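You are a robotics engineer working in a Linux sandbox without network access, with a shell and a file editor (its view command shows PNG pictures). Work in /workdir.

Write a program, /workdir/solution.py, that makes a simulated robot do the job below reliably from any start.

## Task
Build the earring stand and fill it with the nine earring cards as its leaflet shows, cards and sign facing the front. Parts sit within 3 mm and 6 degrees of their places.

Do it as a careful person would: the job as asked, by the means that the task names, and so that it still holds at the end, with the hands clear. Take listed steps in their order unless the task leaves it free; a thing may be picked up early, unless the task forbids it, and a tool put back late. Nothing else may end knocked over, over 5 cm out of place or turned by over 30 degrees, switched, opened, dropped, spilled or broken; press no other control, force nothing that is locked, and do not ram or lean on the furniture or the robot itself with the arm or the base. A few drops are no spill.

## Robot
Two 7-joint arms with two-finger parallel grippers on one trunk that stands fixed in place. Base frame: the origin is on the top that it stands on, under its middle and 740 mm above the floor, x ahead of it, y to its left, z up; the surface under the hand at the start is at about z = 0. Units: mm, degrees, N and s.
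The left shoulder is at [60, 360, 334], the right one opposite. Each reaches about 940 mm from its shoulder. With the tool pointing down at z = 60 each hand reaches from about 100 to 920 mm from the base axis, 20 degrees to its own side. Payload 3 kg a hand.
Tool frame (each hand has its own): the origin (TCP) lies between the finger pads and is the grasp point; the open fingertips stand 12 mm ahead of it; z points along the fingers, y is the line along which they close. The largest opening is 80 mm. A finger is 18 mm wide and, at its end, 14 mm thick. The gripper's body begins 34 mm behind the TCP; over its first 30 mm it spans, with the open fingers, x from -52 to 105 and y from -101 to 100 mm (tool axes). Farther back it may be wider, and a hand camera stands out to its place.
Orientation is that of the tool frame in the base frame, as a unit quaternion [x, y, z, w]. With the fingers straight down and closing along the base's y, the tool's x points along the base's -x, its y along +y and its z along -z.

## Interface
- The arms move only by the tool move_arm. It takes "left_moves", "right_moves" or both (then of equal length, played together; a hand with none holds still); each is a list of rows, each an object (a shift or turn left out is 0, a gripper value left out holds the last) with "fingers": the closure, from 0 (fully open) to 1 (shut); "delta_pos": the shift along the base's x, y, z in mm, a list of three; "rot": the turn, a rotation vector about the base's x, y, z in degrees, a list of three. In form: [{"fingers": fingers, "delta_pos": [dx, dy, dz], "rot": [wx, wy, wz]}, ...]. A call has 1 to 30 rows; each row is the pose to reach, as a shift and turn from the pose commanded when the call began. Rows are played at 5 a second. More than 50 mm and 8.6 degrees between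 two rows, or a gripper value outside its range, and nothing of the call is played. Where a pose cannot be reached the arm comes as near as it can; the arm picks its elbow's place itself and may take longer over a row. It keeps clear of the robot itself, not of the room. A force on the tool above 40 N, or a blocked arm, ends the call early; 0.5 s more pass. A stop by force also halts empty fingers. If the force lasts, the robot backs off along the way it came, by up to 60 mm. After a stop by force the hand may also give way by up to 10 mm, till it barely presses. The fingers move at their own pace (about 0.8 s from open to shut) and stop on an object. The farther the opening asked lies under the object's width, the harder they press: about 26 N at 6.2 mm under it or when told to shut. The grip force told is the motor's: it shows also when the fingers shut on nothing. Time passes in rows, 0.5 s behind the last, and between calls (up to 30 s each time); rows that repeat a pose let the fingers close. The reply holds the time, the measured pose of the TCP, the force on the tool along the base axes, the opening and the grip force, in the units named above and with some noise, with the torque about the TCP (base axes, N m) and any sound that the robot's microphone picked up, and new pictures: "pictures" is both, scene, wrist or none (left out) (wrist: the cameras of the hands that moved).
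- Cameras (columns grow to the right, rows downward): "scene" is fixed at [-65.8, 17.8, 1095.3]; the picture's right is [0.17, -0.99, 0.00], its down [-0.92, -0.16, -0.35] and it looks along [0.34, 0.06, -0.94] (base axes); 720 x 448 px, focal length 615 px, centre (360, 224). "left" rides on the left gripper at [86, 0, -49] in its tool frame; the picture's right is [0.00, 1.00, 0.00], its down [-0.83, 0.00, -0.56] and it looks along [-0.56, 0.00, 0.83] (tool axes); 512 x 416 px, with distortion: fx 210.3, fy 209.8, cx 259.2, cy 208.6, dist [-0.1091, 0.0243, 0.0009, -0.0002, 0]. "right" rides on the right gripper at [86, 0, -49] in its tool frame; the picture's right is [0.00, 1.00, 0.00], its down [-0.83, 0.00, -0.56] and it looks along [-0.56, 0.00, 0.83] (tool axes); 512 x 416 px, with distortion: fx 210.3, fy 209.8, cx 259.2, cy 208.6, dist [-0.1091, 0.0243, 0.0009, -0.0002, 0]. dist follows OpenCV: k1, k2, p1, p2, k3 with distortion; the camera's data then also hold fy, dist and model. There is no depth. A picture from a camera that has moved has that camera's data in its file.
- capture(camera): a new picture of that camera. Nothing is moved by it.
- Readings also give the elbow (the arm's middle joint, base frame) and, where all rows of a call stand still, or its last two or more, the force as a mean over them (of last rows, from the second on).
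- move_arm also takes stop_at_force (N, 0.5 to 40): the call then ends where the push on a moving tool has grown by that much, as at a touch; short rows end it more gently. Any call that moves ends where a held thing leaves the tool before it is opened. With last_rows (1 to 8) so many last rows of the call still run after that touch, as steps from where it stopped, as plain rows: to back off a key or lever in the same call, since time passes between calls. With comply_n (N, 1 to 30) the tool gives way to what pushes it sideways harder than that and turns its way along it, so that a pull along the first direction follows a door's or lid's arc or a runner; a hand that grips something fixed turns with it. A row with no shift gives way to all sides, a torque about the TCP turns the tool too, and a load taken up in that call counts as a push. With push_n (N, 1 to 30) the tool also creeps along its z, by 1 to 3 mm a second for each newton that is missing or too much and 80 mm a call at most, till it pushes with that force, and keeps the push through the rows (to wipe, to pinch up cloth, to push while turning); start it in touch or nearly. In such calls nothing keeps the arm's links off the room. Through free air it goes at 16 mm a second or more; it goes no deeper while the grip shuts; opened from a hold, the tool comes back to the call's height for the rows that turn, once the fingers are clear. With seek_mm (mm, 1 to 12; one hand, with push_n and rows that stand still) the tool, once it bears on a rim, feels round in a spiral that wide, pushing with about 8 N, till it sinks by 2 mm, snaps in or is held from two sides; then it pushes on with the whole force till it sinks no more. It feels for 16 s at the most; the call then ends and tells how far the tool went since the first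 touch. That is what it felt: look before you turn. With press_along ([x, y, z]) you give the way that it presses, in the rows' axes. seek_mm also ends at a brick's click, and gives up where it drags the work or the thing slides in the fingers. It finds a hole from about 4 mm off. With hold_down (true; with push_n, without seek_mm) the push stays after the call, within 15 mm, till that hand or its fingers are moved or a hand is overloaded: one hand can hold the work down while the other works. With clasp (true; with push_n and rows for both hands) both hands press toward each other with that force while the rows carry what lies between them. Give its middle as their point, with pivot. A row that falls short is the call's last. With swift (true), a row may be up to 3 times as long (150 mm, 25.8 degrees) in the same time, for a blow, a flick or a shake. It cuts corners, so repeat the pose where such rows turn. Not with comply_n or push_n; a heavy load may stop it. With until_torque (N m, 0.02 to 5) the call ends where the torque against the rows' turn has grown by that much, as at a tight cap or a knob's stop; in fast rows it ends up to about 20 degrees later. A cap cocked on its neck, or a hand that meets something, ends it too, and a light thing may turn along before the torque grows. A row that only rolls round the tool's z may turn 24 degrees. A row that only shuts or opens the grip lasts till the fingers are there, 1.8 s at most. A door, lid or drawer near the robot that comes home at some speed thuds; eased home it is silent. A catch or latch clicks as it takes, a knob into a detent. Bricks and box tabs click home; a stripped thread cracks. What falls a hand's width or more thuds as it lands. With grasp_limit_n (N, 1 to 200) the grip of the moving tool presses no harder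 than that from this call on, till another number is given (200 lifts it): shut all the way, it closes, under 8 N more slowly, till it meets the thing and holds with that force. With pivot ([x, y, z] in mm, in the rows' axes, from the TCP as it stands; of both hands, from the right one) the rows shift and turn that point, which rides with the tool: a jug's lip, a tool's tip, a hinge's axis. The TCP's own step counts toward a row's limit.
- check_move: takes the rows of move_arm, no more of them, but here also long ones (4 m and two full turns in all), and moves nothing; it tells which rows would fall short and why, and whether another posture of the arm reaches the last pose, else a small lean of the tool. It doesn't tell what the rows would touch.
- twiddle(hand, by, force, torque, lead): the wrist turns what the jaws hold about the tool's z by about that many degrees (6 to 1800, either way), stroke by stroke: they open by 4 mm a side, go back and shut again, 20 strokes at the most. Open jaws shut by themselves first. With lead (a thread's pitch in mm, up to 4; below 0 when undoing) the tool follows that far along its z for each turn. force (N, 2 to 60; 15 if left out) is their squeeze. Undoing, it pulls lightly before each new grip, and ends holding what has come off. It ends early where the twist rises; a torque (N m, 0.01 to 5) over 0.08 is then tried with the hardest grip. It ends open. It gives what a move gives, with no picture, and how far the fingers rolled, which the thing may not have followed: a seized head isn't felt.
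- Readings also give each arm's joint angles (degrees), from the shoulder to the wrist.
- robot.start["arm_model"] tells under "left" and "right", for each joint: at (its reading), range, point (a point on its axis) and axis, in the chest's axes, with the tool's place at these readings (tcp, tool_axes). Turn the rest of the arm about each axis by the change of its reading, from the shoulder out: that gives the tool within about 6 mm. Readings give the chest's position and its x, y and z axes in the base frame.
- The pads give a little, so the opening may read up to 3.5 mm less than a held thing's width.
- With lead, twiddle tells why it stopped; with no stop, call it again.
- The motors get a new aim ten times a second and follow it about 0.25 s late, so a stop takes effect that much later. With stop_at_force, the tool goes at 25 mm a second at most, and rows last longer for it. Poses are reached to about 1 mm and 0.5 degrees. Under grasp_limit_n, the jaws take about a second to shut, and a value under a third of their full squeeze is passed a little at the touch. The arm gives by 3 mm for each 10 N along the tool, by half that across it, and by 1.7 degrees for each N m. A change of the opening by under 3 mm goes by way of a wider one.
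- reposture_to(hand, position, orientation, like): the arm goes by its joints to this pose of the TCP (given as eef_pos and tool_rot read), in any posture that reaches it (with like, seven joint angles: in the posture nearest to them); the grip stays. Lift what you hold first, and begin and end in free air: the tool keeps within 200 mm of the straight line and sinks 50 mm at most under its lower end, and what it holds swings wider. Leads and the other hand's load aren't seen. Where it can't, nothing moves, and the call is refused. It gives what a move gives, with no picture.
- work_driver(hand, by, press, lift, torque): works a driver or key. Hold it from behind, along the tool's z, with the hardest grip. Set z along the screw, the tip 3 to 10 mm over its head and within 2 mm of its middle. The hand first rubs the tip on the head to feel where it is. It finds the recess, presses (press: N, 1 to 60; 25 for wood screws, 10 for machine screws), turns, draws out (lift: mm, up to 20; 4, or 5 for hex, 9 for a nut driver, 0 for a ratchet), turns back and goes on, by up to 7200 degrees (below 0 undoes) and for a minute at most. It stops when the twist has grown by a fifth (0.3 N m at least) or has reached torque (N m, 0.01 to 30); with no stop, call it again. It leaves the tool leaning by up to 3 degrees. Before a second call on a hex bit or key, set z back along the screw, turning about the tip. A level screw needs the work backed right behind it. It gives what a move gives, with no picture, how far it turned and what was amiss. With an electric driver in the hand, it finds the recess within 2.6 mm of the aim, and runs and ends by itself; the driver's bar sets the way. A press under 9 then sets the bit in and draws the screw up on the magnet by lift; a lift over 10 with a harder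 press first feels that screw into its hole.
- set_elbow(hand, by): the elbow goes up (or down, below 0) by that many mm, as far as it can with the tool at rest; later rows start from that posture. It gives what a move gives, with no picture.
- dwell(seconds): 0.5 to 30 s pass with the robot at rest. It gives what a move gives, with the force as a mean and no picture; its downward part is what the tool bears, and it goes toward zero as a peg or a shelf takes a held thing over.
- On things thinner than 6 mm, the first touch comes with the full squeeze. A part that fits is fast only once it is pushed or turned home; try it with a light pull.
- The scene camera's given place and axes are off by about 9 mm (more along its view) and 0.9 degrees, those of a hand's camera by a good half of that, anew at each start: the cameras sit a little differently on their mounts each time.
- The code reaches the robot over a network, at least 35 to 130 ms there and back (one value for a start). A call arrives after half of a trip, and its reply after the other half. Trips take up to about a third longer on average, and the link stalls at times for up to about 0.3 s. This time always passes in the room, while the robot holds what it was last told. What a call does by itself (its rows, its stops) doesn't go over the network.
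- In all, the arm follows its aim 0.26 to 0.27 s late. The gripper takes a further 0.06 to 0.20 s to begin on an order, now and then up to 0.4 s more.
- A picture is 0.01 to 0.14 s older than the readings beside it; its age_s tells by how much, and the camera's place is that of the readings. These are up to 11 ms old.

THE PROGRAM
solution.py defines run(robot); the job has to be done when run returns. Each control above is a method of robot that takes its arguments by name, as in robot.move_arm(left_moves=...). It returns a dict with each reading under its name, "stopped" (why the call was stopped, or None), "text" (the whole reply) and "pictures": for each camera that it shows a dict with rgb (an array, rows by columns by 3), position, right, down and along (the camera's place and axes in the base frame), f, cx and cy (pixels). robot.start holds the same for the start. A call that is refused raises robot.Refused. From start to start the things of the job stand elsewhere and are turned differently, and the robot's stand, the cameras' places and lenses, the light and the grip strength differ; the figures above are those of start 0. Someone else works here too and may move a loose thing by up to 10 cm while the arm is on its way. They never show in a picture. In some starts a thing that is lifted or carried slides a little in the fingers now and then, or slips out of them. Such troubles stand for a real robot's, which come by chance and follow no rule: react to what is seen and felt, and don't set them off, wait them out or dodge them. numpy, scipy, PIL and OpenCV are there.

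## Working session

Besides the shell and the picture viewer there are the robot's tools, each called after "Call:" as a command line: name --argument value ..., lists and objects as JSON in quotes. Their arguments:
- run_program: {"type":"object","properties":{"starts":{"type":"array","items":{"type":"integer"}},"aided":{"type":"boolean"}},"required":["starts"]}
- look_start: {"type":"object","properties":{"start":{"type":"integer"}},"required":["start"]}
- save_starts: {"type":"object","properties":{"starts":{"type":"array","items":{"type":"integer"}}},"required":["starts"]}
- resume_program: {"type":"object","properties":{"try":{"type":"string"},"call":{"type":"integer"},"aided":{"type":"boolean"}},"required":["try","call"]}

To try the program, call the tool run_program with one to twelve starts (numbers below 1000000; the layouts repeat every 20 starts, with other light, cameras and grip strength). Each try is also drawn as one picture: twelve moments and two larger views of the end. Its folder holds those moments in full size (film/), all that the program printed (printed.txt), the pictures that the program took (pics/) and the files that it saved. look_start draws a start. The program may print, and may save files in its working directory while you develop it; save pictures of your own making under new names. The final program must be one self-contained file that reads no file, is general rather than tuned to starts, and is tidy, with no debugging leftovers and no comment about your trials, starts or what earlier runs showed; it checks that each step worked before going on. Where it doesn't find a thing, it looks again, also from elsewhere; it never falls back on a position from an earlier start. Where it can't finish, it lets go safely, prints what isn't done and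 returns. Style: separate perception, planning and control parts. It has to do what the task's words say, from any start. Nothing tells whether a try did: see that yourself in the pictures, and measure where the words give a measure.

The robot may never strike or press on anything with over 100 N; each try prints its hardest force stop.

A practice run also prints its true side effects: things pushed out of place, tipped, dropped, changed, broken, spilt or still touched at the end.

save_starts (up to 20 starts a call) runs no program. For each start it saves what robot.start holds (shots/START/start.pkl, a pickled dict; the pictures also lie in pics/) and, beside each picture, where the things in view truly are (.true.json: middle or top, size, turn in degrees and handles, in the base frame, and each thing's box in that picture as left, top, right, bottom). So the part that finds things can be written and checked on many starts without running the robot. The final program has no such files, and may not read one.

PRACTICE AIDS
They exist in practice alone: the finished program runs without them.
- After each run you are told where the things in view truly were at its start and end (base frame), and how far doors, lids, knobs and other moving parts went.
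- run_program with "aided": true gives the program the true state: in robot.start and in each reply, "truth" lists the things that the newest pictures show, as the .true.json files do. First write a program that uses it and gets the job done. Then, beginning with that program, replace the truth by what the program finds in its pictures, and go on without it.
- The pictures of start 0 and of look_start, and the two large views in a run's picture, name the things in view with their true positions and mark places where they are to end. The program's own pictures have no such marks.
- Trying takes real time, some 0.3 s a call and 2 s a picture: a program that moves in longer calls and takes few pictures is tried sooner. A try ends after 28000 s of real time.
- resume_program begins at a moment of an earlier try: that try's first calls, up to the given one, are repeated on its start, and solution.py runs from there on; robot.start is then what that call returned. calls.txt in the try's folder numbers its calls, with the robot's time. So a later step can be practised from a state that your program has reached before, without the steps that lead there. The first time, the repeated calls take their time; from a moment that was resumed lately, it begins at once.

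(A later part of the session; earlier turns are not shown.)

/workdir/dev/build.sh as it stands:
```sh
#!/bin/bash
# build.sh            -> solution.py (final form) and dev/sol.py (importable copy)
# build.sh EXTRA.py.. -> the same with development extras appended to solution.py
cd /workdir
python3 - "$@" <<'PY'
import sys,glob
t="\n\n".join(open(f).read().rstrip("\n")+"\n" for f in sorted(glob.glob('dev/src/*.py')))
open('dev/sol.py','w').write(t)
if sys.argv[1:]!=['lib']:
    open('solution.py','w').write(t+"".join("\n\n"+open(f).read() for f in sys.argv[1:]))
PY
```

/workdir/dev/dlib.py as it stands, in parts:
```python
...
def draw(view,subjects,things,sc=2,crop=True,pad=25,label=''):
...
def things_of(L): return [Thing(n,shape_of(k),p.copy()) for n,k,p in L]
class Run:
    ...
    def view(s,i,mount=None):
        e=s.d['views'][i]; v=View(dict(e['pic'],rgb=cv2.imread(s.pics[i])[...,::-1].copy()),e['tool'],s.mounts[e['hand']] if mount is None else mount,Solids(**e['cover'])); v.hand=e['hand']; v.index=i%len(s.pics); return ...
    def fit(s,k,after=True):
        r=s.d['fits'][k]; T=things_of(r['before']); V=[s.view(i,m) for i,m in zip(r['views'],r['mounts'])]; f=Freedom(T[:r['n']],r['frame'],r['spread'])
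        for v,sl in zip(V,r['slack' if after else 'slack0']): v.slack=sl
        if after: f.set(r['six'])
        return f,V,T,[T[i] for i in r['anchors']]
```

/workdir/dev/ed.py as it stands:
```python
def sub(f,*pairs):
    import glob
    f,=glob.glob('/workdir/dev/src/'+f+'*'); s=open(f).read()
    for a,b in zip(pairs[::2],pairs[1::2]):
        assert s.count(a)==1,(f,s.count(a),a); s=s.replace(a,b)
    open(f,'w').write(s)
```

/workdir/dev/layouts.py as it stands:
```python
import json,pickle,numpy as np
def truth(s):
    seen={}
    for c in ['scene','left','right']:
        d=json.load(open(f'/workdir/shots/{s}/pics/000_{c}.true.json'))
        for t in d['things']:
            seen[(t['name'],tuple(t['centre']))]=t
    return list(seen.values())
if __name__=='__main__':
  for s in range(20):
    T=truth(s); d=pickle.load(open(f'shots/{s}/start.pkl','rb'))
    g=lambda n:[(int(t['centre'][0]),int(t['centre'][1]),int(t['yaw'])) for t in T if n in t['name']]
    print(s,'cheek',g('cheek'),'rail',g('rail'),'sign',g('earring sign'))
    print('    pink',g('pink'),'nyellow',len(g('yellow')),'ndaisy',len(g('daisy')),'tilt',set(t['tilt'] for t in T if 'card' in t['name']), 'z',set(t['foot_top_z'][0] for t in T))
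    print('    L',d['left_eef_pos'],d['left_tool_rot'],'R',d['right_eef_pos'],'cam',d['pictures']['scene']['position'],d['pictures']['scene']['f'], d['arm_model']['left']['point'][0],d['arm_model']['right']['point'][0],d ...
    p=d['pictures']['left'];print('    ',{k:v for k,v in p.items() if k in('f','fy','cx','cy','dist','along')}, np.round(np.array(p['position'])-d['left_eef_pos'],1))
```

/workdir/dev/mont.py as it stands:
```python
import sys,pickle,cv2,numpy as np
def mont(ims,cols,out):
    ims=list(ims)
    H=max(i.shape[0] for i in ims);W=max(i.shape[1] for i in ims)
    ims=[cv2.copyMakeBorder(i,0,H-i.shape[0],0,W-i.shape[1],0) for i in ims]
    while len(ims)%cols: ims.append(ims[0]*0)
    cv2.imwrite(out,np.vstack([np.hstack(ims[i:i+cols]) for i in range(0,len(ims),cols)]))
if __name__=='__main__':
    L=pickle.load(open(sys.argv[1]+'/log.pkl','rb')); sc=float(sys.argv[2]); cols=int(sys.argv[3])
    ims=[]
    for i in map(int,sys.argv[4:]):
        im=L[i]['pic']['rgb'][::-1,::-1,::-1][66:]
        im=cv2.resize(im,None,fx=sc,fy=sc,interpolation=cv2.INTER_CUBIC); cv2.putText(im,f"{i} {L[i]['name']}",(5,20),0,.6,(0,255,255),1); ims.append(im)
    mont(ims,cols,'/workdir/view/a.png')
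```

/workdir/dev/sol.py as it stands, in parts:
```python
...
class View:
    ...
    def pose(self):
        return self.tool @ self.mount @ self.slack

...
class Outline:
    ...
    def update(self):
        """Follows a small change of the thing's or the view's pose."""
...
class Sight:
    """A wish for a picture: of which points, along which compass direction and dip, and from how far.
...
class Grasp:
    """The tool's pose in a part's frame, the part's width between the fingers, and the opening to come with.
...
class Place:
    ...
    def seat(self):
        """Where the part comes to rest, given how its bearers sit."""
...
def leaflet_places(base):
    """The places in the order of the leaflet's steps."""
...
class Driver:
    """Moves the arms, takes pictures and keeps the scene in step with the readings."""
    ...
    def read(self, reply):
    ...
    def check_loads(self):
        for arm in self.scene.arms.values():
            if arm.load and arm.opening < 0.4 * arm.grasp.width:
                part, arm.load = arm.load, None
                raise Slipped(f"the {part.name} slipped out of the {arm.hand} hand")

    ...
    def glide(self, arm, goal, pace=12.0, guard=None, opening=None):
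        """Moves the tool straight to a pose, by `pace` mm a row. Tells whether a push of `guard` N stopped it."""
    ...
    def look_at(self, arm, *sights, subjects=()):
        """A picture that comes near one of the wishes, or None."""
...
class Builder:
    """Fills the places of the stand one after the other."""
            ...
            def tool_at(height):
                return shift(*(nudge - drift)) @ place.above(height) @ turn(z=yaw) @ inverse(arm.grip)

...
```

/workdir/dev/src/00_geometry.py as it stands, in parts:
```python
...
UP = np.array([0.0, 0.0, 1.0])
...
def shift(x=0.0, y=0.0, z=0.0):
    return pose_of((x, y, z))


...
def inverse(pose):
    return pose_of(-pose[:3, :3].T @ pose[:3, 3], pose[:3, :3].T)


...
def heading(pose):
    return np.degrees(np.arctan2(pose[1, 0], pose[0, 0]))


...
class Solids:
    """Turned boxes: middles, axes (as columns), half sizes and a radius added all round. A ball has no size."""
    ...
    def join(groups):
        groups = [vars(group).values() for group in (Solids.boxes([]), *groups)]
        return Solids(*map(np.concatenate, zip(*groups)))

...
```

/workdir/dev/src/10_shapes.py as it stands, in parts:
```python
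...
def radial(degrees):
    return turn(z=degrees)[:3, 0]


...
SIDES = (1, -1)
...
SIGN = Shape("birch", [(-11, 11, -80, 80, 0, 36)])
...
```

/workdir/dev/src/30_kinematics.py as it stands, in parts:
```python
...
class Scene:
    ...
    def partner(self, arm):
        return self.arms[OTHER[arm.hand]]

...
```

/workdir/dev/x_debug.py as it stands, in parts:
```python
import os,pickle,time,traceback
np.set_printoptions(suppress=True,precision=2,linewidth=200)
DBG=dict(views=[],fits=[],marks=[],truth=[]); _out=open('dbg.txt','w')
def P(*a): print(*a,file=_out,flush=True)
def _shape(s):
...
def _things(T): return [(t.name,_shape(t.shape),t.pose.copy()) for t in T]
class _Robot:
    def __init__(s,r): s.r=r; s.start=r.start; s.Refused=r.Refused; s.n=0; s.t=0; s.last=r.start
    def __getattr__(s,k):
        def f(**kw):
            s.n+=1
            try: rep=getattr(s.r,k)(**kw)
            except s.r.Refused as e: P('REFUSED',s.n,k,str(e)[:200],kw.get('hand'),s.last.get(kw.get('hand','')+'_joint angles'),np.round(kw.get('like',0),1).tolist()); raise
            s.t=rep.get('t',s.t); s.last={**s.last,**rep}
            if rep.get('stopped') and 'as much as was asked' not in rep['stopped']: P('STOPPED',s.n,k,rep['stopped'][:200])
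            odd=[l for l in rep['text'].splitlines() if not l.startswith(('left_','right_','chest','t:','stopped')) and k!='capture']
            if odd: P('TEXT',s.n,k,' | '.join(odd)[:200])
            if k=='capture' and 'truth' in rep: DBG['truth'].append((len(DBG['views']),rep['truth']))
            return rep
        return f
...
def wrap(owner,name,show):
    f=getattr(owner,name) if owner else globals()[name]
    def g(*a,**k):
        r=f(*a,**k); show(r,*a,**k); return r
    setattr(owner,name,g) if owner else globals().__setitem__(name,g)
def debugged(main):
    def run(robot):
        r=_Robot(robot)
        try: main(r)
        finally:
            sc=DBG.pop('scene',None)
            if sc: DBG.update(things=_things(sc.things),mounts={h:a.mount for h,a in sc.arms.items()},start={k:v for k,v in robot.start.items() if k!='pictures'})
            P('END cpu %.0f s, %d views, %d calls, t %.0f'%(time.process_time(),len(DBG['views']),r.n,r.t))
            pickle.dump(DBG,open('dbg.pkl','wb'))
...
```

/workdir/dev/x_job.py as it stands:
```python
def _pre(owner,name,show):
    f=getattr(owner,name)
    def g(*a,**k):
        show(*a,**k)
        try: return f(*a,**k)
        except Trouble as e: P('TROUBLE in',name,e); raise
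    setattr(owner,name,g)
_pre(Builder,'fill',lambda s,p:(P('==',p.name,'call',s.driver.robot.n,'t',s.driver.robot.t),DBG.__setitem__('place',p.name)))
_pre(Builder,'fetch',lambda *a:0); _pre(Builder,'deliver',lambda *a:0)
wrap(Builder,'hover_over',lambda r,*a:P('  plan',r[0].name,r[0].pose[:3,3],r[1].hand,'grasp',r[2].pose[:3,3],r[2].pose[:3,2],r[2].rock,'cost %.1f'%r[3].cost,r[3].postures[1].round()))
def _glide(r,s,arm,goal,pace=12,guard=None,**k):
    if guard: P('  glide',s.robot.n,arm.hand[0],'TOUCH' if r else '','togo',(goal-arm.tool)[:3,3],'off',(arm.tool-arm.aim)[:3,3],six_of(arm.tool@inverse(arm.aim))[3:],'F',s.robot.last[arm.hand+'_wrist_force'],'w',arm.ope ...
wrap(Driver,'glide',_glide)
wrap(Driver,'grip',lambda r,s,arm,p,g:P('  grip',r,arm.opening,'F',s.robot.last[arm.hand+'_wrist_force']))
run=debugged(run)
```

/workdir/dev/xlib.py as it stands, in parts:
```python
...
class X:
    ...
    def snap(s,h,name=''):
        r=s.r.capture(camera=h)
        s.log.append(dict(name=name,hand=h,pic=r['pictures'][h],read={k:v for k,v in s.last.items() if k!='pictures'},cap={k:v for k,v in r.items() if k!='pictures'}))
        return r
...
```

```bash
cd /workdir; sed -n '/^==/,$p' runs/014_start7/dbg.txt | sed 's/  */ /g' | cut -c1-190; echo; tail -8 runs/014_start3/dbg.txt| sed 's/  */ /g' | cut -c1-330
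```

```text
== left cheek call 73 t 125.2
TEXT 76 move_arm left joints allow a turn about the tool's z of: [330.0, -220.0]
 plan cheek [ 365.77 -134.85 6. ] left grasp [ 32. 0. 107.] [ 0.14 0. -0.99] 0.0 cost 2.5 [ 65. 26. -8. 120. -7. 30. 65.]
TEXT 80 move_arm left joints allow a turn about the tool's z of: [300.0, -90.0]
 fit54 parts block [22] [ 0.37 0.3 0. -0. 0. -0.01] agree 0.94 doubt 0.65
TEXT 82 move_arm left joints allow a turn about the tool's z of: [300.0, -90.0]
TEXT 83 move_arm left joints allow a turn about the tool's z of: [300.0, -90.0]
TEXT 84 move_arm left joints allow a turn about the tool's z of: [310.0, -90.0]
 glide 84 l togo [-0.18 -0.21 -0.2 ] off [0.18 0.21 0.2 ] [-0.15 -0.04 0.14] F [-0.2, -0.6, -0.1] w 26.5
TEXT 85 move_arm left joints allow a turn about the tool's z of: [310.0, -90.0]
 grip True 5.6 F [1.5, 0.6, 0.1]
TEXT 86 move_arm left joints allow a turn about the tool's z of: [300.0, -90.0]
 fit55 base [24, 23] [-0.12 -0.04 -0. -0. 0. 0.02] agree 0.93 doubt 0.58
 fit56 cheek [24, 23] [ 0.1 -0.13 -0.66 -0.3 -0.07 -0.1 ] agree 0.95 doubt 0.59
TEXT 95 move_arm left joints allow a turn about the tool's z of: [270.0, -70.0]
 glide 95 l togo [0.11 0.57 0.46] off [-0.11 -0.57 -0.46] [ 0.04 -0.06 0.32] F [0.3, 0.0, 0.2] w 5.5
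TEXT 96 move_arm left joints allow a turn about the tool's z of: [270.0, -70.0]
 glide 96 l TOUCH togo [ -0.19 0.17 -19.64] off [ 0.19 -0.17 0. ] [ 0.05 -0.06 0.2 ] F [0.7, -0.3, 0.0] w 5.6
TEXT 97 move_arm left joints allow a turn about the tool's z of: [270.0, -70.0]
 fit57 base [25, 26] [ 0.05 0.02 -0. -0. 0. -0.03] agree 0.92 doubt 0.58
 fit58 cheek [25, 26] [ 0.03 -0.13 0.17 -0.04 -0.09 0.07] agree 0.85 doubt 0.62
TEXT 100 move_arm left joints allow a turn about the tool's z of: [270.0, -70.0]
 glide 100 l togo [-0.07 0.53 -0.87] off [ 0.07 -0.53 0.87] [ 0.09 -0.15 0.29] F [-0.2, 0.0, -0.2] w 5.5
TEXT 101 move_arm left joints allow a turn about the tool's z of: [270.0, -70.0]
 glide 101 l TOUCH togo [ -0.27 0.13 -19.47] off [ 0.27 -0.13 0. ] [ 0.09 -0.27 0.17] F [0.6, 0.2, -0.6] w 5.6
TEXT 102 move_arm left joints allow a turn about the tool's z of: [270.0, -70.0]
 fit59 base [27, 28] [ 0.14 -0.04 -0. -0. -0. 0.02] agree 0.92 doubt 0.58
 fit60 cheek [27, 28] [ 0.35 -0.03 0.22 -0. -0.23 0.03] agree 0.84 doubt 0.63
TEXT 105 move_arm left joints allow a turn about the tool's z of: [270.0, -70.0]
 glide 105 l togo [-0.13 0.14 -0.8 ] off [ 0.13 -0.14 0.8 ] [-0.24 0.08 0.1 ] F [0.2, 0.4, -1.4] w 5.5
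TEXT 106 move_arm left joints allow a turn about the tool's z of: [270.0, -70.0]
 glide 106 l TOUCH togo [ -0.63 0.24 -18.8 ] off [ 0.63 -0.24 0. ] [-0.13 0.08 0.11] F [0.4, 0.4, 0.0] w 5.6
TEXT 107 move_arm left joints allow a turn about the tool's z of: [270.0, -70.0]
 fit61 base [29, 30] [-0.08 0.06 -0. -0. -0. -0.01] agree 0.92 doubt 0.58
 fit62 cheek [29, 30] [-0.07 -0.05 -0.14 -0.07 0.06 -0.03] agree 0.87 doubt 0.62
TEXT 110 move_arm left joints allow a turn about the tool's z of: [270.0, -70.0]
 glide 110 l togo [-0.46 0.64 -0.55] off [ 0.46 -0.64 0.55] [-0.18 0.14 0.14] F [1.3, -0.1, -0.3] w 5.5
TEXT 111 move_arm left joints allow a turn about the tool's z of: [260.0, -60.0]
 glide 111 l TOUCH togo [ 0.34 0.34 -2.05] off [-0.34 -0.34 0. ] [-0.18 0.14 0.14] F [-0.5, 0.3, 0.8] w 5.6
TEXT 112 move_arm left joints allow a turn about the tool's z of: [260.0, -60.0]
TEXT 113 move_arm left joints allow a turn about the tool's z of: [290.0, -120.0]
TEXT 114 move_arm left joints allow a turn about the tool's z of: [290.0, -120.0]
 fit63 base [31, 32] [-0.07 -0.09 -0. -0. -0. -0.01] agree 0.94 doubt 0.52
 fit64 cheek [31, 32] [-0.13 0.15 0.19 0.03 -0.04 -0.02] agree 0.94 doubt 0.76
== right cheek call 116 t 190.8
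TEXT 120 move_arm left joints allow a turn about the tool's z of: [290.0, -120.0]
 plan cheek [ 367.7 -178.51 6. ] left grasp [ 32. 0. 107.] [ 0.14 0. -0.99] 0.0 cost 0.3 [ 65. 31. -6. 111. -7. 35. 67.]
TEXT 123 move_arm left joints allow a turn about the tool's z of: [300.0, -80.0]
 fit65 parts block [33] [-0.24 0.17 0. -0. -0. -0.07] agree 0.94 doubt 0.68
TEXT 125 move_arm left joints allow a turn about the tool's z of: [300.0, -80.0]
TEXT 126 move_arm left joints allow a turn about the tool's z of: [300.0, -80.0]
TEXT 127 move_arm left joints allow a turn about the tool's z of: [310.0, -80.0]
 glide 127 l togo [-0.08 0.48 0. ] off [ 0.08 -0.48 -0. ] [-0.25 0.08 -0.03] F [0.6, -0.6, 0.0] w 26.2
TEXT 128 move_arm left joints allow a turn about the tool's z of: [310.0, -80.0]
 grip True 5.4 F [-0.5, 0.2, -0.9]
TEXT 129 move_arm left joints allow a turn about the tool's z of: [300.0, -80.0]
 fit66 base [35, 34] [ 0.12 0.14 -0. 0. -0. -0.1 ] agree 0.88 doubt 0.60
 fit67 cheek [35, 34] [-0.23 -0.1 -0.35 0.07 -0.03 0.05] agree 0.92 doubt 0.50
TEXT 135 move_arm left joints allow a turn about the tool's z of: [310.0, -100.0]
 glide 135 l togo [ 0.28 -0.01 -0.08] off [-0.28 0.01 0.08] [ 0.04 -0.14 0.15] F [0.4, 0.6, 0.0] w 5.5
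TEXT 136 move_arm left joints allow a turn about the tool's z of: [310.0, -100.0]
 glide 136 l TOUCH togo [ -0.32 0.49 -19.28] off [ 0.32 -0.49 0. ] [0.16 0.08 0.05] F [0.6, -0.2, -0.1] w 5.5
TEXT 137 move_arm left joints allow a turn about the tool's z of: [310.0, -100.0]
 fit68 base [36, 37] [ 0.03 0.14 -0. 0. -0. 0.02] agree 0.86 doubt 0.60
 fit69 cheek [36, 37] [ 0.1 -0.12 -0.04 0.13 -0.06 0.03] agree 0.94 doubt 0.53
TEXT 140 move_arm left joints allow a turn about the tool's z of: [310.0, -100.0]
 glide 140 l togo [-0.15 0.69 -0.7 ] off [ 0.15 -0.69 0.7 ] [ 0.04 0.03 -0.02] F [0.2, -0.5, -0.3] w 5.5
TEXT 141 move_arm left joints allow a turn about the tool's z of: [310.0, -100.0]
 glide 141 l TOUCH togo [-0.05 0.49 -2. ] off [ 0.05 -0.49 0. ] [-0.07 0.03 -0.03] F [0.3, 0.6, 1.3] w 5.5
TEXT 142 move_arm left joints allow a turn about the tool's z of: [310.0, -100.0]
TEXT 143 move_arm left joints allow a turn about the tool's z of: [280.0, -60.0]
TEXT 144 move_arm left joints allow a turn about the tool's z of: [280.0, -60.0]
 fit70 base [38, 39] [-0.15 -0.15 -0. 0. -0. 0.03] agree 0.91 doubt 0.57
 fit71 cheek [38, 39] [ 0.02 -0.2 0.26 -0. -0.14 0.03] agree 0.93 doubt 0.68
== bottom rail call 146 t 235.8
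TEXT 149 move_arm right joints allow a turn about the tool's z of: [140.0, -180.0]
 plan rail [ 410.71 -308.63 -0. ] right grasp [ 0. 0. 14.5] [ 0. 0. -1.] 0.0 cost 0.4 [ 9. 19. -0. 160. 2. 0. -3.]
TEXT 152 move_arm right joints allow a turn about the tool's z of: [130.0, -250.0]
 fit72 rail [40] [ 0.86 0.8 -0. -0. 0. 0.11] agree 0.93 doubt 0.84
TEXT 154 move_arm right joints allow a turn about the tool's z of: [130.0, -250.0]
TEXT 155 move_arm right joints allow a turn about the tool's z of: [170.0, -260.0]
TEXT 156 move_arm right joints allow a turn about the tool's z of: [170.0, -260.0]
 glide 156 r togo [-0.24 -0.13 -0.7 ] off [0.24 0.13 0.7 ] [0.1 0.12 0.18] F [-0.6, 0.4, 0.0] w 32.3
TEXT 157 move_arm right joints allow a turn about the tool's z of: [170.0, -260.0]
 grip True 17.4 F [1.5, -0.4, 0.7]
TEXT 158 move_arm right joints allow a turn about the tool's z of: [130.0, -250.0]
 fit73 base [41] [ 0.11 -0.08 0. -0. -0. 0.04] agree 0.90 doubt 0.74
 fit74 rail [41] [ 0.14 0.08 -0.11 0.03 0.06 0.2 ] agree 0.79 doubt 0.87
TEXT 164 move_arm right joints allow a turn about the tool's z of: [190.0, -220.0]
 glide 164 r togo [ 0.38 0.37 -0.31] off [-0.38 -0.37 0.31] [-0.12 -0.2 0.12] F [-0.3, -0.3, -0.1] w 17.4
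TEXT 165 move_arm right joints allow a turn about the tool's z of: [190.0, -230.0]
 glide 165 r TOUCH togo [-0.22 -0.53 -2.01] off [ 0.22 0.53 -0. ] [-0.04 -0.28 0.12] F [0.7, 0.2, 1.1] w 17.4
TEXT 166 move_arm right joints allow a turn about the tool's z of: [190.0, -230.0]
TEXT 167 move_arm right joints allow a turn about the tool's z of: [190.0, -220.0]
TEXT 168 move_arm right joints allow a turn about the tool's z of: [190.0, -220.0]
 fit75 base [42] [ 0.26 0.13 0. -0. 0. 0.03] agree 0.90 doubt 0.70
 fit76 rail [42] [ 0.09 -0.07 0.6 -0.04 -0.02 0.1 ] agree 0.85 doubt 0.75
== middle rail call 169 t 280.4
TEXT 170 move_arm right joints allow a turn about the tool's z of: [190.0, -220.0]
 plan rail [ 358.94 -248.46 -0. ] right grasp [ 0. 0. 14.5] [ 0. -0.14 -0.99] 0.0 cost 0.9 [ 17. 17. 4. 162. 8. 9. 9.]
TEXT 174 move_arm right joints allow a turn about the tool's z of: [100.0, -220.0]
 fit77 rail [43] [ 0.1 0.52 0. -0. 0. 0.03] agree 0.89 doubt 0.71
TEXT 176 move_arm right joints allow a turn about the tool's z of: [100.0, -220.0]
TEXT 177 move_arm right joints allow a turn about the tool's z of: [150.0, -270.0]
TEXT 178 move_arm right joints allow a turn about the tool's z of: [150.0, -270.0]
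 glide 178 r togo [ 0.24 -0.24 0.2 ] off [-0.24 0.24 -0.2 ] [0.25 0.04 0.07] F [0.3, 0.3, 0.3] w 31.6
TEXT 179 move_arm right joints allow a turn about the tool's z of: [150.0, -270.0]
 grip True 17.4 F [-0.5, -0.2, 1.1]
TEXT 180 move_arm right joints allow a turn about the tool's z of: [100.0, -220.0]
 fit78 base [45, 44] [ 0. 0.2 0. 0. 0. -0.01] agree 0.90 doubt 0.48
 fit79 rail [45, 44] [-0.32 -0.2 -0.7 -0.14 0.44 0.03] agree 0.59 doubt 0.47
TEXT 188 move_arm right joints allow a turn about the tool's z of: [150.0, -190.0]
 glide 188 r togo [0.36 0.27 0.15] off [-0.36 -0.27 -0.15] [ 0.21 0.04 -0.24] F [0.2, -0.4, 0.4] w 17.4
TEXT 189 move_arm right joints allow a turn about the tool's z of: [190.0, -220.0]
 glide 189 r TOUCH togo [-0.24 -0.23 -2.25] off [ 0.24 0.23 -0. ] [-0.36 0.14 -0. ] F [-0.4, -0.3, 0.6] w 17.4
TEXT 190 move_arm right joints allow a turn about the tool's z of: [190.0, -220.0]
TEXT 191 move_arm right joints allow a turn about the tool's z of: [150.0, -190.0]
TEXT 192 move_arm right joints allow a turn about the tool's z of: [150.0, -190.0]
 fit80 base [46, 47] [ 0.1 -0.01 0. 0. 0. -0.03] agree 0.88 doubt 0.47
 fit81 rail [46, 47] [ 0.04 0.14 0.53 -0.05 0.56 -0.03] agree 0.83 doubt 0.54
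== top rail call 194 t 321.1
TEXT 196 move_arm right joints allow a turn about the tool's z of: [150.0, -190.0]
 plan rail [ 308.91 -391.57 0. ] right grasp [ 0. 0. 14.5] [ 0. -0.42 -0.91] 0.0 cost 2.4 [ -3. 14. -3. 163. -13. 27. -3.]
TEXT 200 move_arm right joints allow a turn about the tool's z of: [120.0, -200.0]
 fit82 rail [48] [ 0.52 0.57 0. -0. 0. 0.07] agree 0.90 doubt 0.71
TEXT 202 move_arm right joints allow a turn about the tool's z of: [120.0, -200.0]
TEXT 203 move_arm right joints allow a turn about the tool's z of: [130.0, -210.0]
TEXT 204 move_arm right joints allow a turn about the tool's z of: [170.0, -240.0]
 glide 204 r togo [-0.96 0.4 -0.3 ] off [ 0.96 -0.4 0.3 ] [ 0.01 -0.17 -0.1 ] F [0.2, 0.1, 0.3] w 31.7
TEXT 205 move_arm right joints allow a turn about the tool's z of: [170.0, -240.0]
 grip True 17.7 F [0.1, -0.2, 0.5]
TEXT 206 move_arm right joints allow a turn about the tool's z of: [120.0, -200.0]
REFUSED 214 reposture_to it found no way there; nothing moved left [19.1, -46.8, -57.4, 147.1, 97.2, 36.8, -67.9] [-90.5, 61.8, 52.1, 163.8, -122.8, -20.3, 99.0]
 fit83 base [50, 49] [-0.38 0.2 0. 0. -0. -0.09] agree 0.92 doubt 0.51
 fit84 rail [50, 49] [-0.54 -0.19 -0.54 -0.03 0.26 0.02] agree 0.84 doubt 0.52
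TEXT 219 move_arm right joints allow a turn about the tool's z of: [150.0, -190.0]
 glide 219 r togo [-0.72 0.51 -0.56] off [ 0.72 -0.51 0.56] [ 0.26 -0.04 -0.18] F [-0.4, -0.8, 0.1] w 17.7
TEXT 220 move_arm right joints allow a turn about the tool's z of: [150.0, -190.0]
 glide 220 r TOUCH togo [-0.52 0.51 -1.86] off [ 0.52 -0.51 -0. ] [-0.25 -0.03 -0.18] F [-0.2, 0.8, 0.0] w 17.7
TEXT 221 move_arm right joints allow a turn about the tool's z of: [150.0, -190.0]
TEXT 222 move_arm right joints allow a turn about the tool's z of: [150.0, -190.0]
TEXT 223 move_arm right joints allow a turn about the tool's z of: [150.0, -190.0]
 fit85 base [51, 52] [ 0.2 0.16 0. -0. -0. 0.03] agree 0.92 doubt 0.48
 fit86 rail [51, 52] [ 0.38 -0.28 0.42 -0.03 0.08 -0.13] agree 0.95 doubt 0.44
== left card on the top rail call 225 t 375.0
TEXT 227 move_arm right joints allow a turn about the tool's z of: [150.0, -190.0]
 plan hoop card [333.97 260.91 5. ] right grasp [ 0. 0. 67.] [ 0. 0. -1.] 0.0 cost 0.1 [65. 42. 1. 96. -1. 42. -9.]
TEXT 230 move_arm right joints allow a turn about the tool's z of: [140.0, -220.0]
 fit87 card block [53] [-0.15 -0.89 0. -0. 0. 0.09] agree 0.87 doubt 0.73
TEXT 232 move_arm right joints allow a turn about the tool's z of: [140.0, -220.0]
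TEXT 233 move_arm right joints allow a turn about the tool's z of: [140.0, -220.0]
TEXT 234 move_arm right joints allow a turn about the tool's z of: [150.0, -230.0]
 glide 234 r togo [ 0.1 0.5 -0.5] off [-0.1 -0.5 0.5] [ 0.14 -0.18 -0.07] F [-0.7, 0.2, -0.5] w 21.5
TEXT 235 move_arm right joints allow a turn about the tool's z of: [150.0, -230.0]
 grip True 1.0 F [0.0, -2.0, 0.9]
TEXT 236 move_arm right joints allow a turn about the tool's z of: [140.0, -220.0]
 fit88 base [55, 54] [-0.34 -0.32 -0. -0. 0. -0.04] agree 0.85 doubt 0.50
 fit89 hoop card [55, 54] [-1.49 0.04 -0.43 -0.06 0.1 0.18] agree 0.75 doubt 0.50
TEXT 246 move_arm right joints allow a turn about the tool's z of: [150.0, -180.0]
 glide 246 r togo [-0.17 -0.18 0.25] off [ 0.17 0.18 -0.25] [ 0.12 0.01 -0.08] F [-0.1, 0.6, 0.3] w 1.0
TEXT 247 move_arm right joints allow a turn about the tool's z of: [150.0, -180.0]
 glide 247 r TOUCH togo [-0.41 -0.28 -4.08] off [ 0.22 0.28 -0.01] [ 0.05 0.21 -0.24] F [0.4, -0.2, 1.0] w 1.0
TEXT 248 move_arm right joints allow a turn about the tool's z of: [150.0, -180.0]
 fit90 base [56, 57] [-0.06 -0.07 -0. -0. -0. 0.01] agree 0.83 doubt 0.49
 fit91 hoop card [56, 57] [ 0.09 -0.14 -0.01 0.01 0.08 -0.02] agree 0.81 doubt 0.56
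TEXT 251 move_arm right joints allow a turn about the tool's z of: [150.0, -180.0]
 glide 251 r togo [ 0.23 0.15 -0.47] off [-0.23 -0.15 0.47] [-0.28 -0.16 -0.16] F [-0.2, 0.2, -0.1] w 1.0
TEXT 252 move_arm right joints allow a turn about the tool's z of: [150.0, -180.0]
 glide 252 r TOUCH togo [-1.01 -0.05 -4.1 ] off [ 0.81 0.05 -0.04] [-0.03 0.2 -0.24] F [0.7, 0.8, 0.1] w 1.0
TEXT 253 move_arm right joints allow a turn about the tool's z of: [150.0, -180.0]
 fit92 base [58, 59] [ 0.06 0.05 -0. -0. -0. -0.01] agree 0.87 doubt 0.49
 fit93 hoop card [58, 59] [ 0.13 0.06 0.24 -0.04 -0.15 0.08] agree 0.82 doubt 0.58
TEXT 256 move_arm right joints allow a turn about the tool's z of: [150.0, -180.0]
 glide 256 r togo [-0.02 0.21 0.17] off [ 0.02 -0.21 -0.17] [-0.12 -0.12 -0.31] F [-0.6, 0.4, 1.1] w 1.0
TEXT 257 move_arm right joints allow a turn about the tool's z of: [150.0, -180.0]
 glide 257 r TOUCH togo [-0.46 -0.69 -3.76] off [ 0.28 0.69 -0.01] [-0.04 -0.38 -0.31] F [0.4, -0.1, -0.1] w 1.0
TEXT 258 move_arm right joints allow a turn about the tool's z of: [150.0, -180.0]
 fit94 base [60, 61] [-0.12 -0.01 -0. -0. -0. 0. ] agree 0.84 doubt 0.49
 fit95 hoop card [60, 61] [ 0.04 -0. -0.15 0.28 0.2 0.21] agree 0.85 doubt 0.50
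TEXT 261 move_arm right joints allow a turn about the tool's z of: [150.0, -180.0]
 glide 261 r togo [-0.13 -0.43 0.13] off [ 0.13 0.43 -0.13] [ 0.09 -0.32 -0.04] F [-0.2, -0.2, 0.4] w 1.0
TEXT 262 move_arm right joints allow a turn about the tool's z of: [150.0, -180.0]
 glide 262 r TOUCH togo [-0.47 -0.13 -3.8 ] off [ 0.28 0.13 -0.01] [-0.15 -0.27 -0.04] F [-0.1, 0.8, 0.5] w 1.0
TEXT 263 move_arm right joints allow a turn about the tool's z of: [150.0, -180.0]
 fit96 base [62, 63] [ 0.28 0.05 0. -0. 0. 0.03] agree 0.85 doubt 0.49
 fit97 hoop card [62, 63] [-0.21 0.1 0.35 0.05 -0.06 0.09] agree 0.78 doubt 0.51
TEXT 266 move_arm right joints allow a turn about the tool's z of: [150.0, -180.0]
 glide 266 r togo [ 0.4 -0.36 -0.22] off [-0.4 0.36 0.22] [ 0.06 -0.45 -0.16] F [0.1, -0.1, 0.3] w 1.0
TEXT 267 move_arm right joints allow a turn about the tool's z of: [150.0, -180.0]
 glide 267 r TOUCH togo [ -0.74 -0.06 -11.55] off [ 0.18 0.06 -0.01] [ 0.15 -0.35 -0.16] F [0.9, 0.0, -0.1] w 1.0
TEXT 268 move_arm right joints allow a turn about the tool's z of: [150.0, -180.0]
 fit98 base [64, 65] [-0.14 -0.03 -0. -0. 0. -0.01] agree 0.84 doubt 0.49
 fit99 hoop card [64, 65] [-0.11 0.03 -0.19 0.04 0.08 0.09] agree 0.88 doubt 0.53
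TEXT 271 move_arm right joints allow a turn about the tool's z of: [150.0, -180.0]
 glide 271 r togo [ 0.41 -0.37 -1.11] off [-0.41 0.37 1.11] [ 0.07 -0.73 -0.24] F [-0.4, 0.1, -0.2] w 1.0
TEXT 272 move_arm right joints allow a turn about the tool's z of: [150.0, -180.0]
 glide 272 r TOUCH togo [ 0.07 0.13 -3.84] off [-0.25 -0.13 0.01] [-0.1 -0.6 0.24] F [-0.7, 0.1, -0.5] w 1.0
TEXT 273 move_arm right joints allow a turn about the tool's z of: [150.0, -180.0]
 fit100 base [66, 67] [ 0.02 -0.03 -0. -0. -0. -0.02] agree 0.86 doubt 0.50
 fit101 hoop card [66, 67] [ 0.1 0.07 -0.26 0.06 0.18 0.01] agree 0.87 doubt 0.51
TEXT 276 move_arm right joints allow a turn about the tool's z of: [150.0, -180.0]
 glide 276 r togo [ 0.22 -0.33 0.03] off [-0.22 0.33 -0.03] [ 0.13 -0.54 -0.24] F [-0.8, 1.6, 0.3] w 1.0
TEXT 277 move_arm right joints allow a turn about the tool's z of: [150.0, -180.0]
 glide 277 r TOUCH togo [ -0.42 -0.63 -12.59] off [-0.18 0.63 0.01] [-0.11 -0.99 -0.24] F [0.6, -0.2, 0.5] w 1.0
TEXT 278 move_arm right joints allow a turn about the tool's z of: [150.0, -180.0]
 fit102 base [68, 69] [ 0.09 0.02 -0. -0. 0. 0. ] agree 0.86 doubt 0.49
 fit103 hoop card [68, 69] [-0.07 0.02 0.31 0.06 -0.13 -0. ] agree 0.89 doubt 0.53
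TROUBLE in deliver the left card on the top rail does not go in
TROUBLE in fill the left card on the top rail does not go in
END cpu 42 s, 70 views, 280 calls, t 456

TEXT 123 move_arm left joints allow a turn about the tool's z of: [100.0, -190.0]
 glide 123 l togo [ 0.52 -0.23 -1.2 ] off [-0.52 0.23 1.2 ] [-0.02 -0.11 0.1 ] F [-0.8, -0.2, -0.3] w 32.0
TEXT 124 move_arm left joints allow a turn about the tool's z of: [100.0, -190.0]
 grip True 17.5 F [-0.1, 0.6, 0.7]
TEXT 125 move_arm left joints allow a turn about the tool's z of: [100.0, -90.0]
TROUBLE in deliver there is no way to the place of the bottom rail
TROUBLE in fill there is no way to the place of the bottom rail
END cpu 19 s, 27 views, 125 calls, t 219
```

```bash
cd /workdir; python3 - <<'E'
s=open('dev/x_debug.py').read()
s=s.replace("'chest','t:','stopped'))","'chest','t:','stopped','left joints allow','right joints allow'))")
s=s.replace("def P(*a): print(*a,file=_out,flush=True)","def P(*a): print(re.sub(r'\\[ ','[',re.sub(' +',' ',' '.join(map(str,a)))),file=_out,flush=True)").replace('import os,','import os,re,')
s=s.replace("class _Robot:","""def snap(tag):
    sc=DBG.get('scene')
    if not sc: return
    ix=lambda t: sc.things.index(t) if t in sc.things else None
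    DBG.setdefault('snaps',[]).append(dict(tag=tag,things=_things(sc.things),carriers=[ix(t.carrier) for t in sc.things],fixtures=vars(sc.fixtures),place=DBG.get('place'),
        parts=[ix(p.part) for p in getattr(DBG.get('builder'),'places',[])],
        arms={h:dict(mount=a.mount.copy(),tool=a.tool,aim=a.aim,joints=a.joints,opening=a.opening,load=ix(a.load),grip=a.grip,grasp=a.grasp and vars(a.grasp),booked=a.booked) for h,a in sc.arms.items()}))
    return len(DBG['snaps'])-1
class _Robot:""").replace("sc=DBG.pop('scene',None)","snap('end'); sc=DBG.pop('scene',None); DBG.pop('builder',None)")
open('dev/x_debug.py','w').write(s)
s=open('dev/x_job.py').read()
s=s.replace("except Trouble as e: P('TROUBLE in',name,e); raise","""except Trouble as e:
            if not hasattr(e,'told'): e.told=1; P('TROUBLE in',name,e,'snap',snap('trouble'))
            raise""")
s=s.replace("(P('==',p.name,'call',s.driver.robot.n,'t',s.driver.robot.t),DBG.__setitem__('place',p.name))","(DBG.update(place=p.name,builder=s),P('==',p.name,'call',s.driver.robot.n,'t',s.driver.robot.t,'snap',snap('fill')))")
s=s.replace("run=debugged(run)","""wrap(Router,'route',lambda r,s,g: r is None and P('  NOROUTE',s.start.round(),g.round().tolist(),'snap',snap('noroute')))
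wrap(Driver,'look_at',lambda r,s,arm,*a,**k: r is None and P('  NOVIEW',arm.hand,'snap',snap('noview')))
run=debugged(run)""")
open('dev/x_job.py','w').write(s)
s=open('dev/dlib.py').read()
s+='''    def snap(s,k):
        class R: start=s.d['start']
        e=s.d['snaps'][k]; d=Driver(R); sc=d.scene; sc.things=things_of(e['things']); sc.fixtures=Solids(**e['fixtures'])
        g=lambda i:None if i is None else sc.things[i]
        for t,c in zip(sc.things,e['carriers']): t.carrier=g(c)
        for h,a in e['arms'].items(): vars(sc.arms[h]).update(a,load=g(a['load']),grasp=a['grasp'] and Grasp(**a['grasp']))
        places=leaflet_places(sc.things[0]) if sc.things else []
        for p,i in zip(places,e['parts']): p.part=g(i)
        return sc,places,next((p for p in places if p.name==e['place']),None)
def show_fits(r,ks,cols=4,W=400,H=330,after=True):
    ims=[]
    for k in ks:
        f,V,T,A=r.fit(k,after)
        for v in V:
            im=draw(v,f.things,T,sc=3,pad=30); c=min(W/im.shape[1],H/im.shape[0]); im=cv2.resize(im,None,fx=c,fy=c,interpolation=cv2.INTER_AREA)
            cv2.putText(im,f'{k}/{v.index}',(3,14),0,.5,(0,255,255),1); ims.append(im)
    mont(ims,cols,'/workdir/view/a.png')
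def show_views(r,ks,cols=3,c=1):
    ims=[]
    for k in ks:
        v=r.view(k); ims.append(cv2.resize(draw(v,[],[],sc=1,label=f'{v.index} {v.hand}'),None,fx=c,fy=c,interpolation=cv2.INTER_AREA))
    mont(ims,cols,'/workdir/view/a.png')
'''
open('dev/dlib.py','w').write(s)
E
dev/py - <<'E'
from dlib import *
r=Run('14_7'); show_views(r,[22,23,24,40,41,44,49,53,54,55,34,35],4,.8)
E
```

```text
(no output)
```

View /workdir/view/a.png

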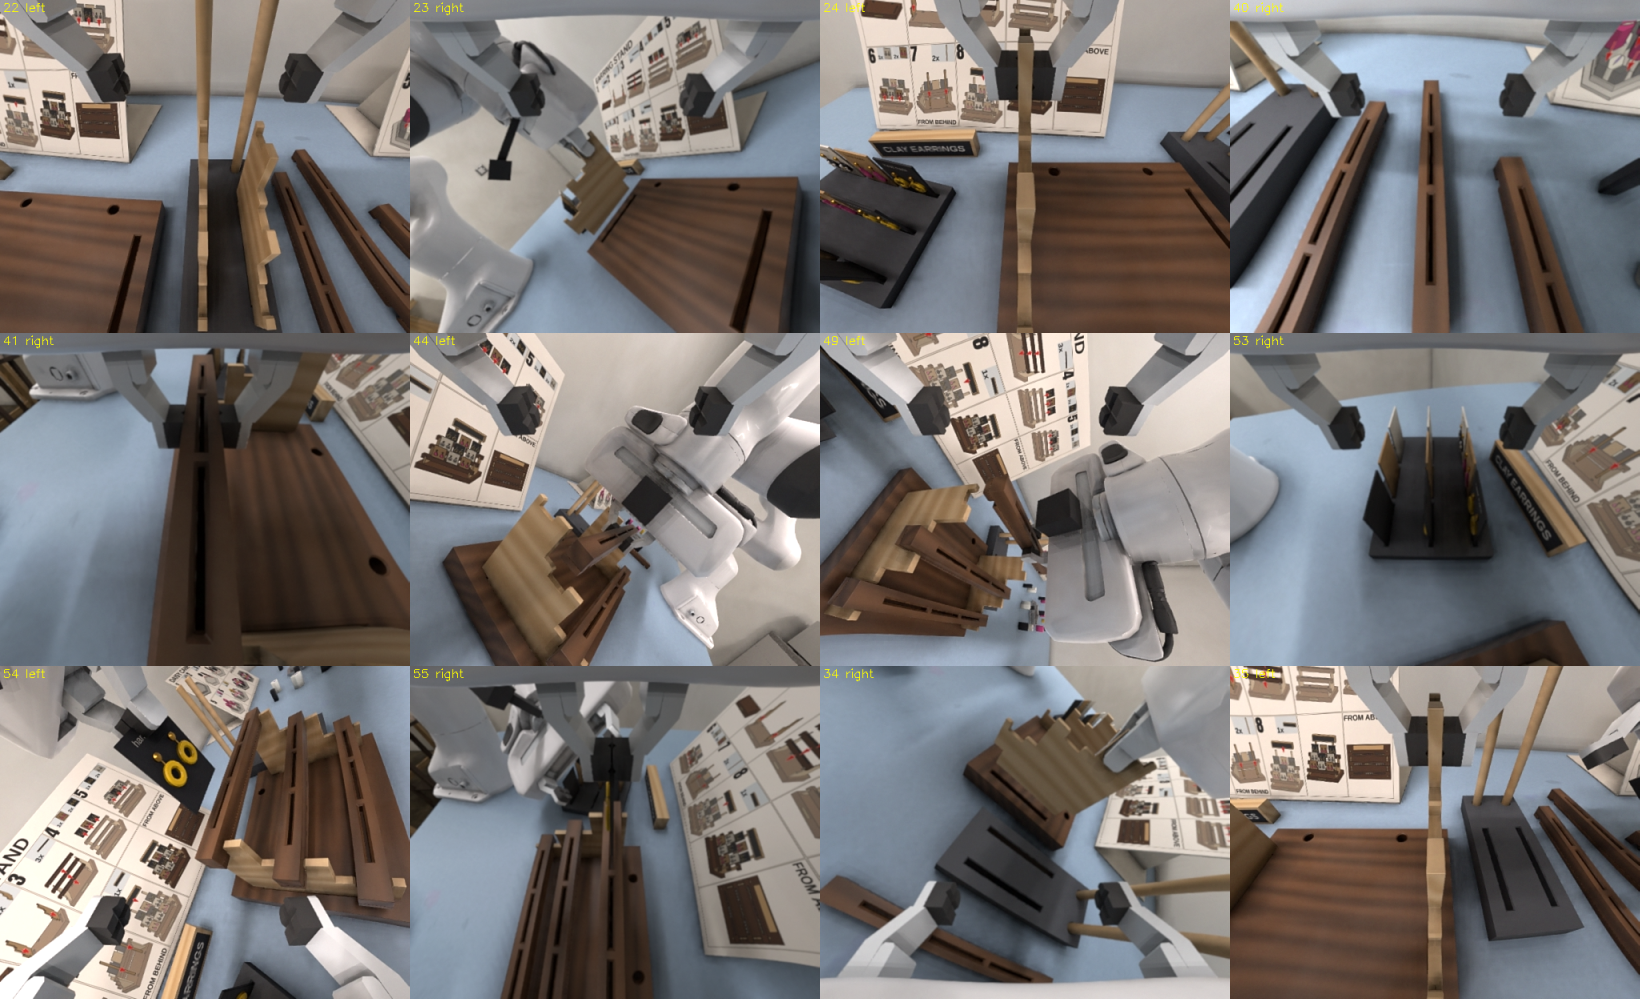

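```bash
cd /workdir; dev/py - <<'E'
from ed import sub
sub('32','(0,), 20, 4.0, (75','(0,), 20, 9.0, (75','(0, 180), 13, 4.0','(0, 180), 13, 5.0','30)), 20, 4.0','30)), 20, 7.0','(0,), 12, 3.0, (35','(0,), 10, 4.0, (35','CARD_PITCH * side, 7)','CARD_PITCH * side, 9)','(0,), 12, 4.0, (50','(0,), 12, 5.0, (50')
sub('10','CARD_PITCH * k + 27, 7, 19','CARD_PITCH * k + 27, 9, 19')
sub('40','''    def set_fingers(''','''    def circle_down(self, arm, down=1.8, radius=0.7):
        """Presses lightly down while going round a small circle, which eases a part off a chamfer."""
        steps = [radius * radial(60 * k) - down * min(k / 3, 1) * UP for k in range(9)] + [-down * UP] * 2
        reply = self.read(self.robot.move_arm(**{arm.hand + "_moves": [{"delta_pos": step.tolist()} for step in steps]}))
        arm.aim = arm.tool if reply["stopped"] else shift(z=-down) @ arm.aim
        self.check_loads()

    def set_fingers(''')
sub('51','''                driver.glide(arm, tool_at(-1.5), pace=1.5, guard=handling.push)
            height = (inverse(place.seat()) @ part.pose)[2, 3]
            if height < 1.5:
''','''                driver.glide(arm, tool_at(-1.5), pace=1.5, guard=handling.push)
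                if place.height_of(part) > 1.5:
                    driver.circle_down(arm)
                    driver.glide(arm, tool_at(-1.5), pace=1.5, guard=handling.push / 2)
            height = place.height_of(part)
            if height < 1.5:
''','''        sights = [Sight(points, heading(self.base.pose) + side * azimuth, dip, distance, 20) for side in SIDES]
        return self.driver.look_at(self.scene.partner(arm), *sights, subjects=[arm.load])
''','''        for farther, swing in ((1, 20), (1.5, 35)):
            sights = [Sight(points, heading(self.base.pose) + side * azimuth, dip, distance * farther, swing) for side in SIDES]
            view = self.driver.look_at(self.scene.partner(arm), *sights, subjects=[arm.load])
            if view:
                return view
        return None
''')
sub('32','''    def above(self''','''    def height_of(self, part):
        return (inverse(self.seat()) @ part.pose)[2, 3]

    def above(self''')
E
cat >> dev/x_job.py <<'E'
wrap(Driver,'circle_down',lambda r,s,arm:P('  circle off',(arm.tool-arm.aim)[:3,3],'F',s.robot.last[arm.hand+'_wrist_force']))
E
cat > dev/x_tmp.py <<'E'
_ins=Builder.insert
def ins(s,arm,place,l):
    _ins(s,arm,place,l)
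    if place.shape is SIGN:
        s.driver.glide(arm,shift(z=-20)@arm.aim,pace=1,guard=8); P('SIGNH',arm.load.pose[2,3])
Builder.insert=ins
E
dev/build.sh dev/x_debug.py dev/x_job.py dev/x_tmp.py
```

```text
(no output)
```

Call:
run_program --starts '[3,7]' --aided true

```text
start 3: the program crashed; ended at 220 s after 125 calls; force stops 0; side effects: ds rail2 is still touched; picture: runs/015_start3/film.png
truly, at the start (base frame, mm): stepped cheek middle [325.0, -94.0, 66.0], turned -86.0 degrees; sign post middle [425.0, -88.0, 112.0], turned -86.0 degrees; stepped cheek middle [328.0, -138.0, 66.0], turned -86.0 degrees; sign post middle [428.0, -132.0, 112.0], turned -86.0 degrees; slotted rail middle [242.0, -202.0, 10.0], turned 4.0 degrees; slotted rail middle [316.0, -250.0, 10.0], turned 0.0 degrees; slotted rail middle [312.0, -334.0, 10.0], turned -17.0 degrees; earring sign middle [448.0, 297.0, 18.0], turned -102.0 degrees; pink drop earring card middle [251.0, 337.0, 38.0], turned -102.0 degrees; daisy earring card middle [263.0, 395.0, 38.0], turned -102.0 degrees; pink drop earring card middle [295.0, 328.0, 38.0], turned -102.0 degrees; daisy earring card middle [307.0, 385.0, 38.0], turned -102.0 degrees; yellow hoop earring card middle [239.0, 279.0, 38.0], turned -102.0 degrees; daisy earring card middle [351.0, 376.0, 38.0], turned -102.0 degrees; yellow hoop earring card middle [283.0, 270.0, 38.0], turned -102.0 degrees; pink drop earring card middle [339.0, 319.0, 38.0], turned -102.0 degrees
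truly, at the end (base frame, mm): stepped cheek middle [322.0, -17.0, 66.0], turned -90.0 degrees; sign post middle [424.0, -88.0, 112.0], turned -86.0 degrees; sign post middle [427.0, -132.0, 112.0], turned -86.0 degrees; slotted rail middle [242.0, -202.0, 10.0], turned 4.0 degrees; slotted rail middle [316.0, -250.0, 10.0], turned 0.0 degrees; slotted rail middle [312.0, -333.0, 68.0], turned -17.0 degrees; earring sign middle [448.0, 297.0, 18.0], turned -102.0 degrees; daisy earring card middle [351.0, 376.0, 38.0], turned -102.0 degrees; white petal log middle [345.0, -415.0, 18.0], turned -10.0 degrees; black filler log middle [275.0, -415.0, 18.0], turned -80.0 degrees; black filler log middle [415.0, -415.0, 18.0], turned -150.0 degrees; black filler log middle [345.0, -485.0, 18.0], turned -15.0 degrees; white petal log middle [275.0, -485.0, 18.0], turned 70.0 degrees; white petal log middle [415.0, -485.0, 18.0], turned -50.0 degrees; parts block middle [350.0, -115.0, 13.0], turned -86.0 degrees; steel cane frame middle [330.0, -600.0, 11.0], turned -90.0 degrees
Traceback (most recent call last):
  File "solution.py", line 1628, in run
    try: main(r)
         ~~~~^^^
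  File "solution.py", line 1572, in run
    Builder(driver, survey).run()
    ~~~~~~~~~~~~~~~~~~~~~~~~~~~^^
  File "solution.py", line 1565, in run
    self.fill(place)
    ~~~~~~~~~^^^^^^^
  File "solution.py", line 1641, in g
    try: return f(*a,**k)
                ~^^^^^^^^
  File "solution.py", line 1560, in fill
    return self.deliver(arm, place)
           ~~~~~~~~~~~~^^^^^^^^^^^^
  File "solution.py", line 1641, in g
    try: return f(*a,**k)
                ~^^^^^^^^
  File "solution.py", line 1535, in deliver
    raise Trouble(f"there is no way to the place of the {place.name}")
<run_path>.Trouble: there is no way to the place of the bottom rail

start 7: the program ran to its end; ended at 969 s after 554 calls; force stops 1, the hardest at 40 N; side effects: none; picture: runs/015_start7/film.png
truly, at the start (base frame, mm): stepped cheek middle [366.0, -134.0, 66.0], turned -88.0 degrees; sign post middle [466.0, -131.0, 112.0], turned -88.0 degrees; stepped cheek middle [368.0, -178.0, 66.0], turned -88.0 degrees; sign post middle [468.0, -175.0, 112.0], turned -88.0 degrees; slotted rail middle [359.0, -248.0, 10.0], turned 3.0 degrees; slotted rail middle [411.0, -308.0, 10.0], turned -170.0 degrees; slotted rail middle [309.0, -391.0, 10.0], turned -169.0 degrees; earring sign middle [460.0, 275.0, 18.0], turned -90.0 degrees; pink drop earring card middle [301.0, 330.0, 38.0], turned -104.0 degrees; daisy earring card middle [315.0, 388.0, 38.0], turned -104.0 degrees; pink drop earring card middle [344.0, 319.0, 38.0], turned -104.0 degrees; daisy earring card middle [359.0, 377.0, 38.0], turned -104.0 degrees; yellow hoop earring card middle [286.0, 273.0, 38.0], turned -104.0 degrees; daisy earring card middle [402.0, 366.0, 38.0], turned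 -104.0 degrees; yellow hoop earring card middle [330.0, 262.0, 38.0], turned -104.0 degrees; pink drop earring card middle [388.0, 308.0, 38.0], turned -104.0 degrees
truly, at the end (base frame, mm): stepped cheek middle [322.0, 127.0, 66.0], turned -90.0 degrees; sign post middle [400.0, -30.0, 112.0], turned -91.0 degrees; stepped cheek middle [322.0, -67.0, 66.0], turned -90.0 degrees; sign post middle [400.0, 90.0, 112.0], turned -61.0 degrees; slotted rail middle [321.0, 30.0, 89.0], turned 90.0 degrees; slotted rail middle [274.0, 30.0, 55.0], turned -90.0 degrees; slotted rail middle [368.0, 30.0, 123.0], turned -90.0 degrees; earring sign middle [400.0, 31.0, 216.0], turned -90.0 degrees; pink drop earring card middle [270.0, -28.0, 87.0], turned -90.0 degrees; daisy earring card middle [270.0, 31.0, 87.0], turned -90.0 degrees; pink drop earring card middle [270.0, 89.0, 87.0], turned -90.0 degrees; daisy earring card middle [317.0, -28.0, 121.0], turned -90.0 degrees; yellow hoop earring card middle [364.0, -29.0, 155.0], turned -90.0 degrees; daisy earring card middle [317.0, 89.0, 121.0], turned -90.0 degrees; yellow hoop earring card middle [364.0, 89.0, 155.0], turned -90.0 degrees; pink drop earring card middle [364.0, 29.0, 155.0], turned -90.0 degrees
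the right hand did not get through
```

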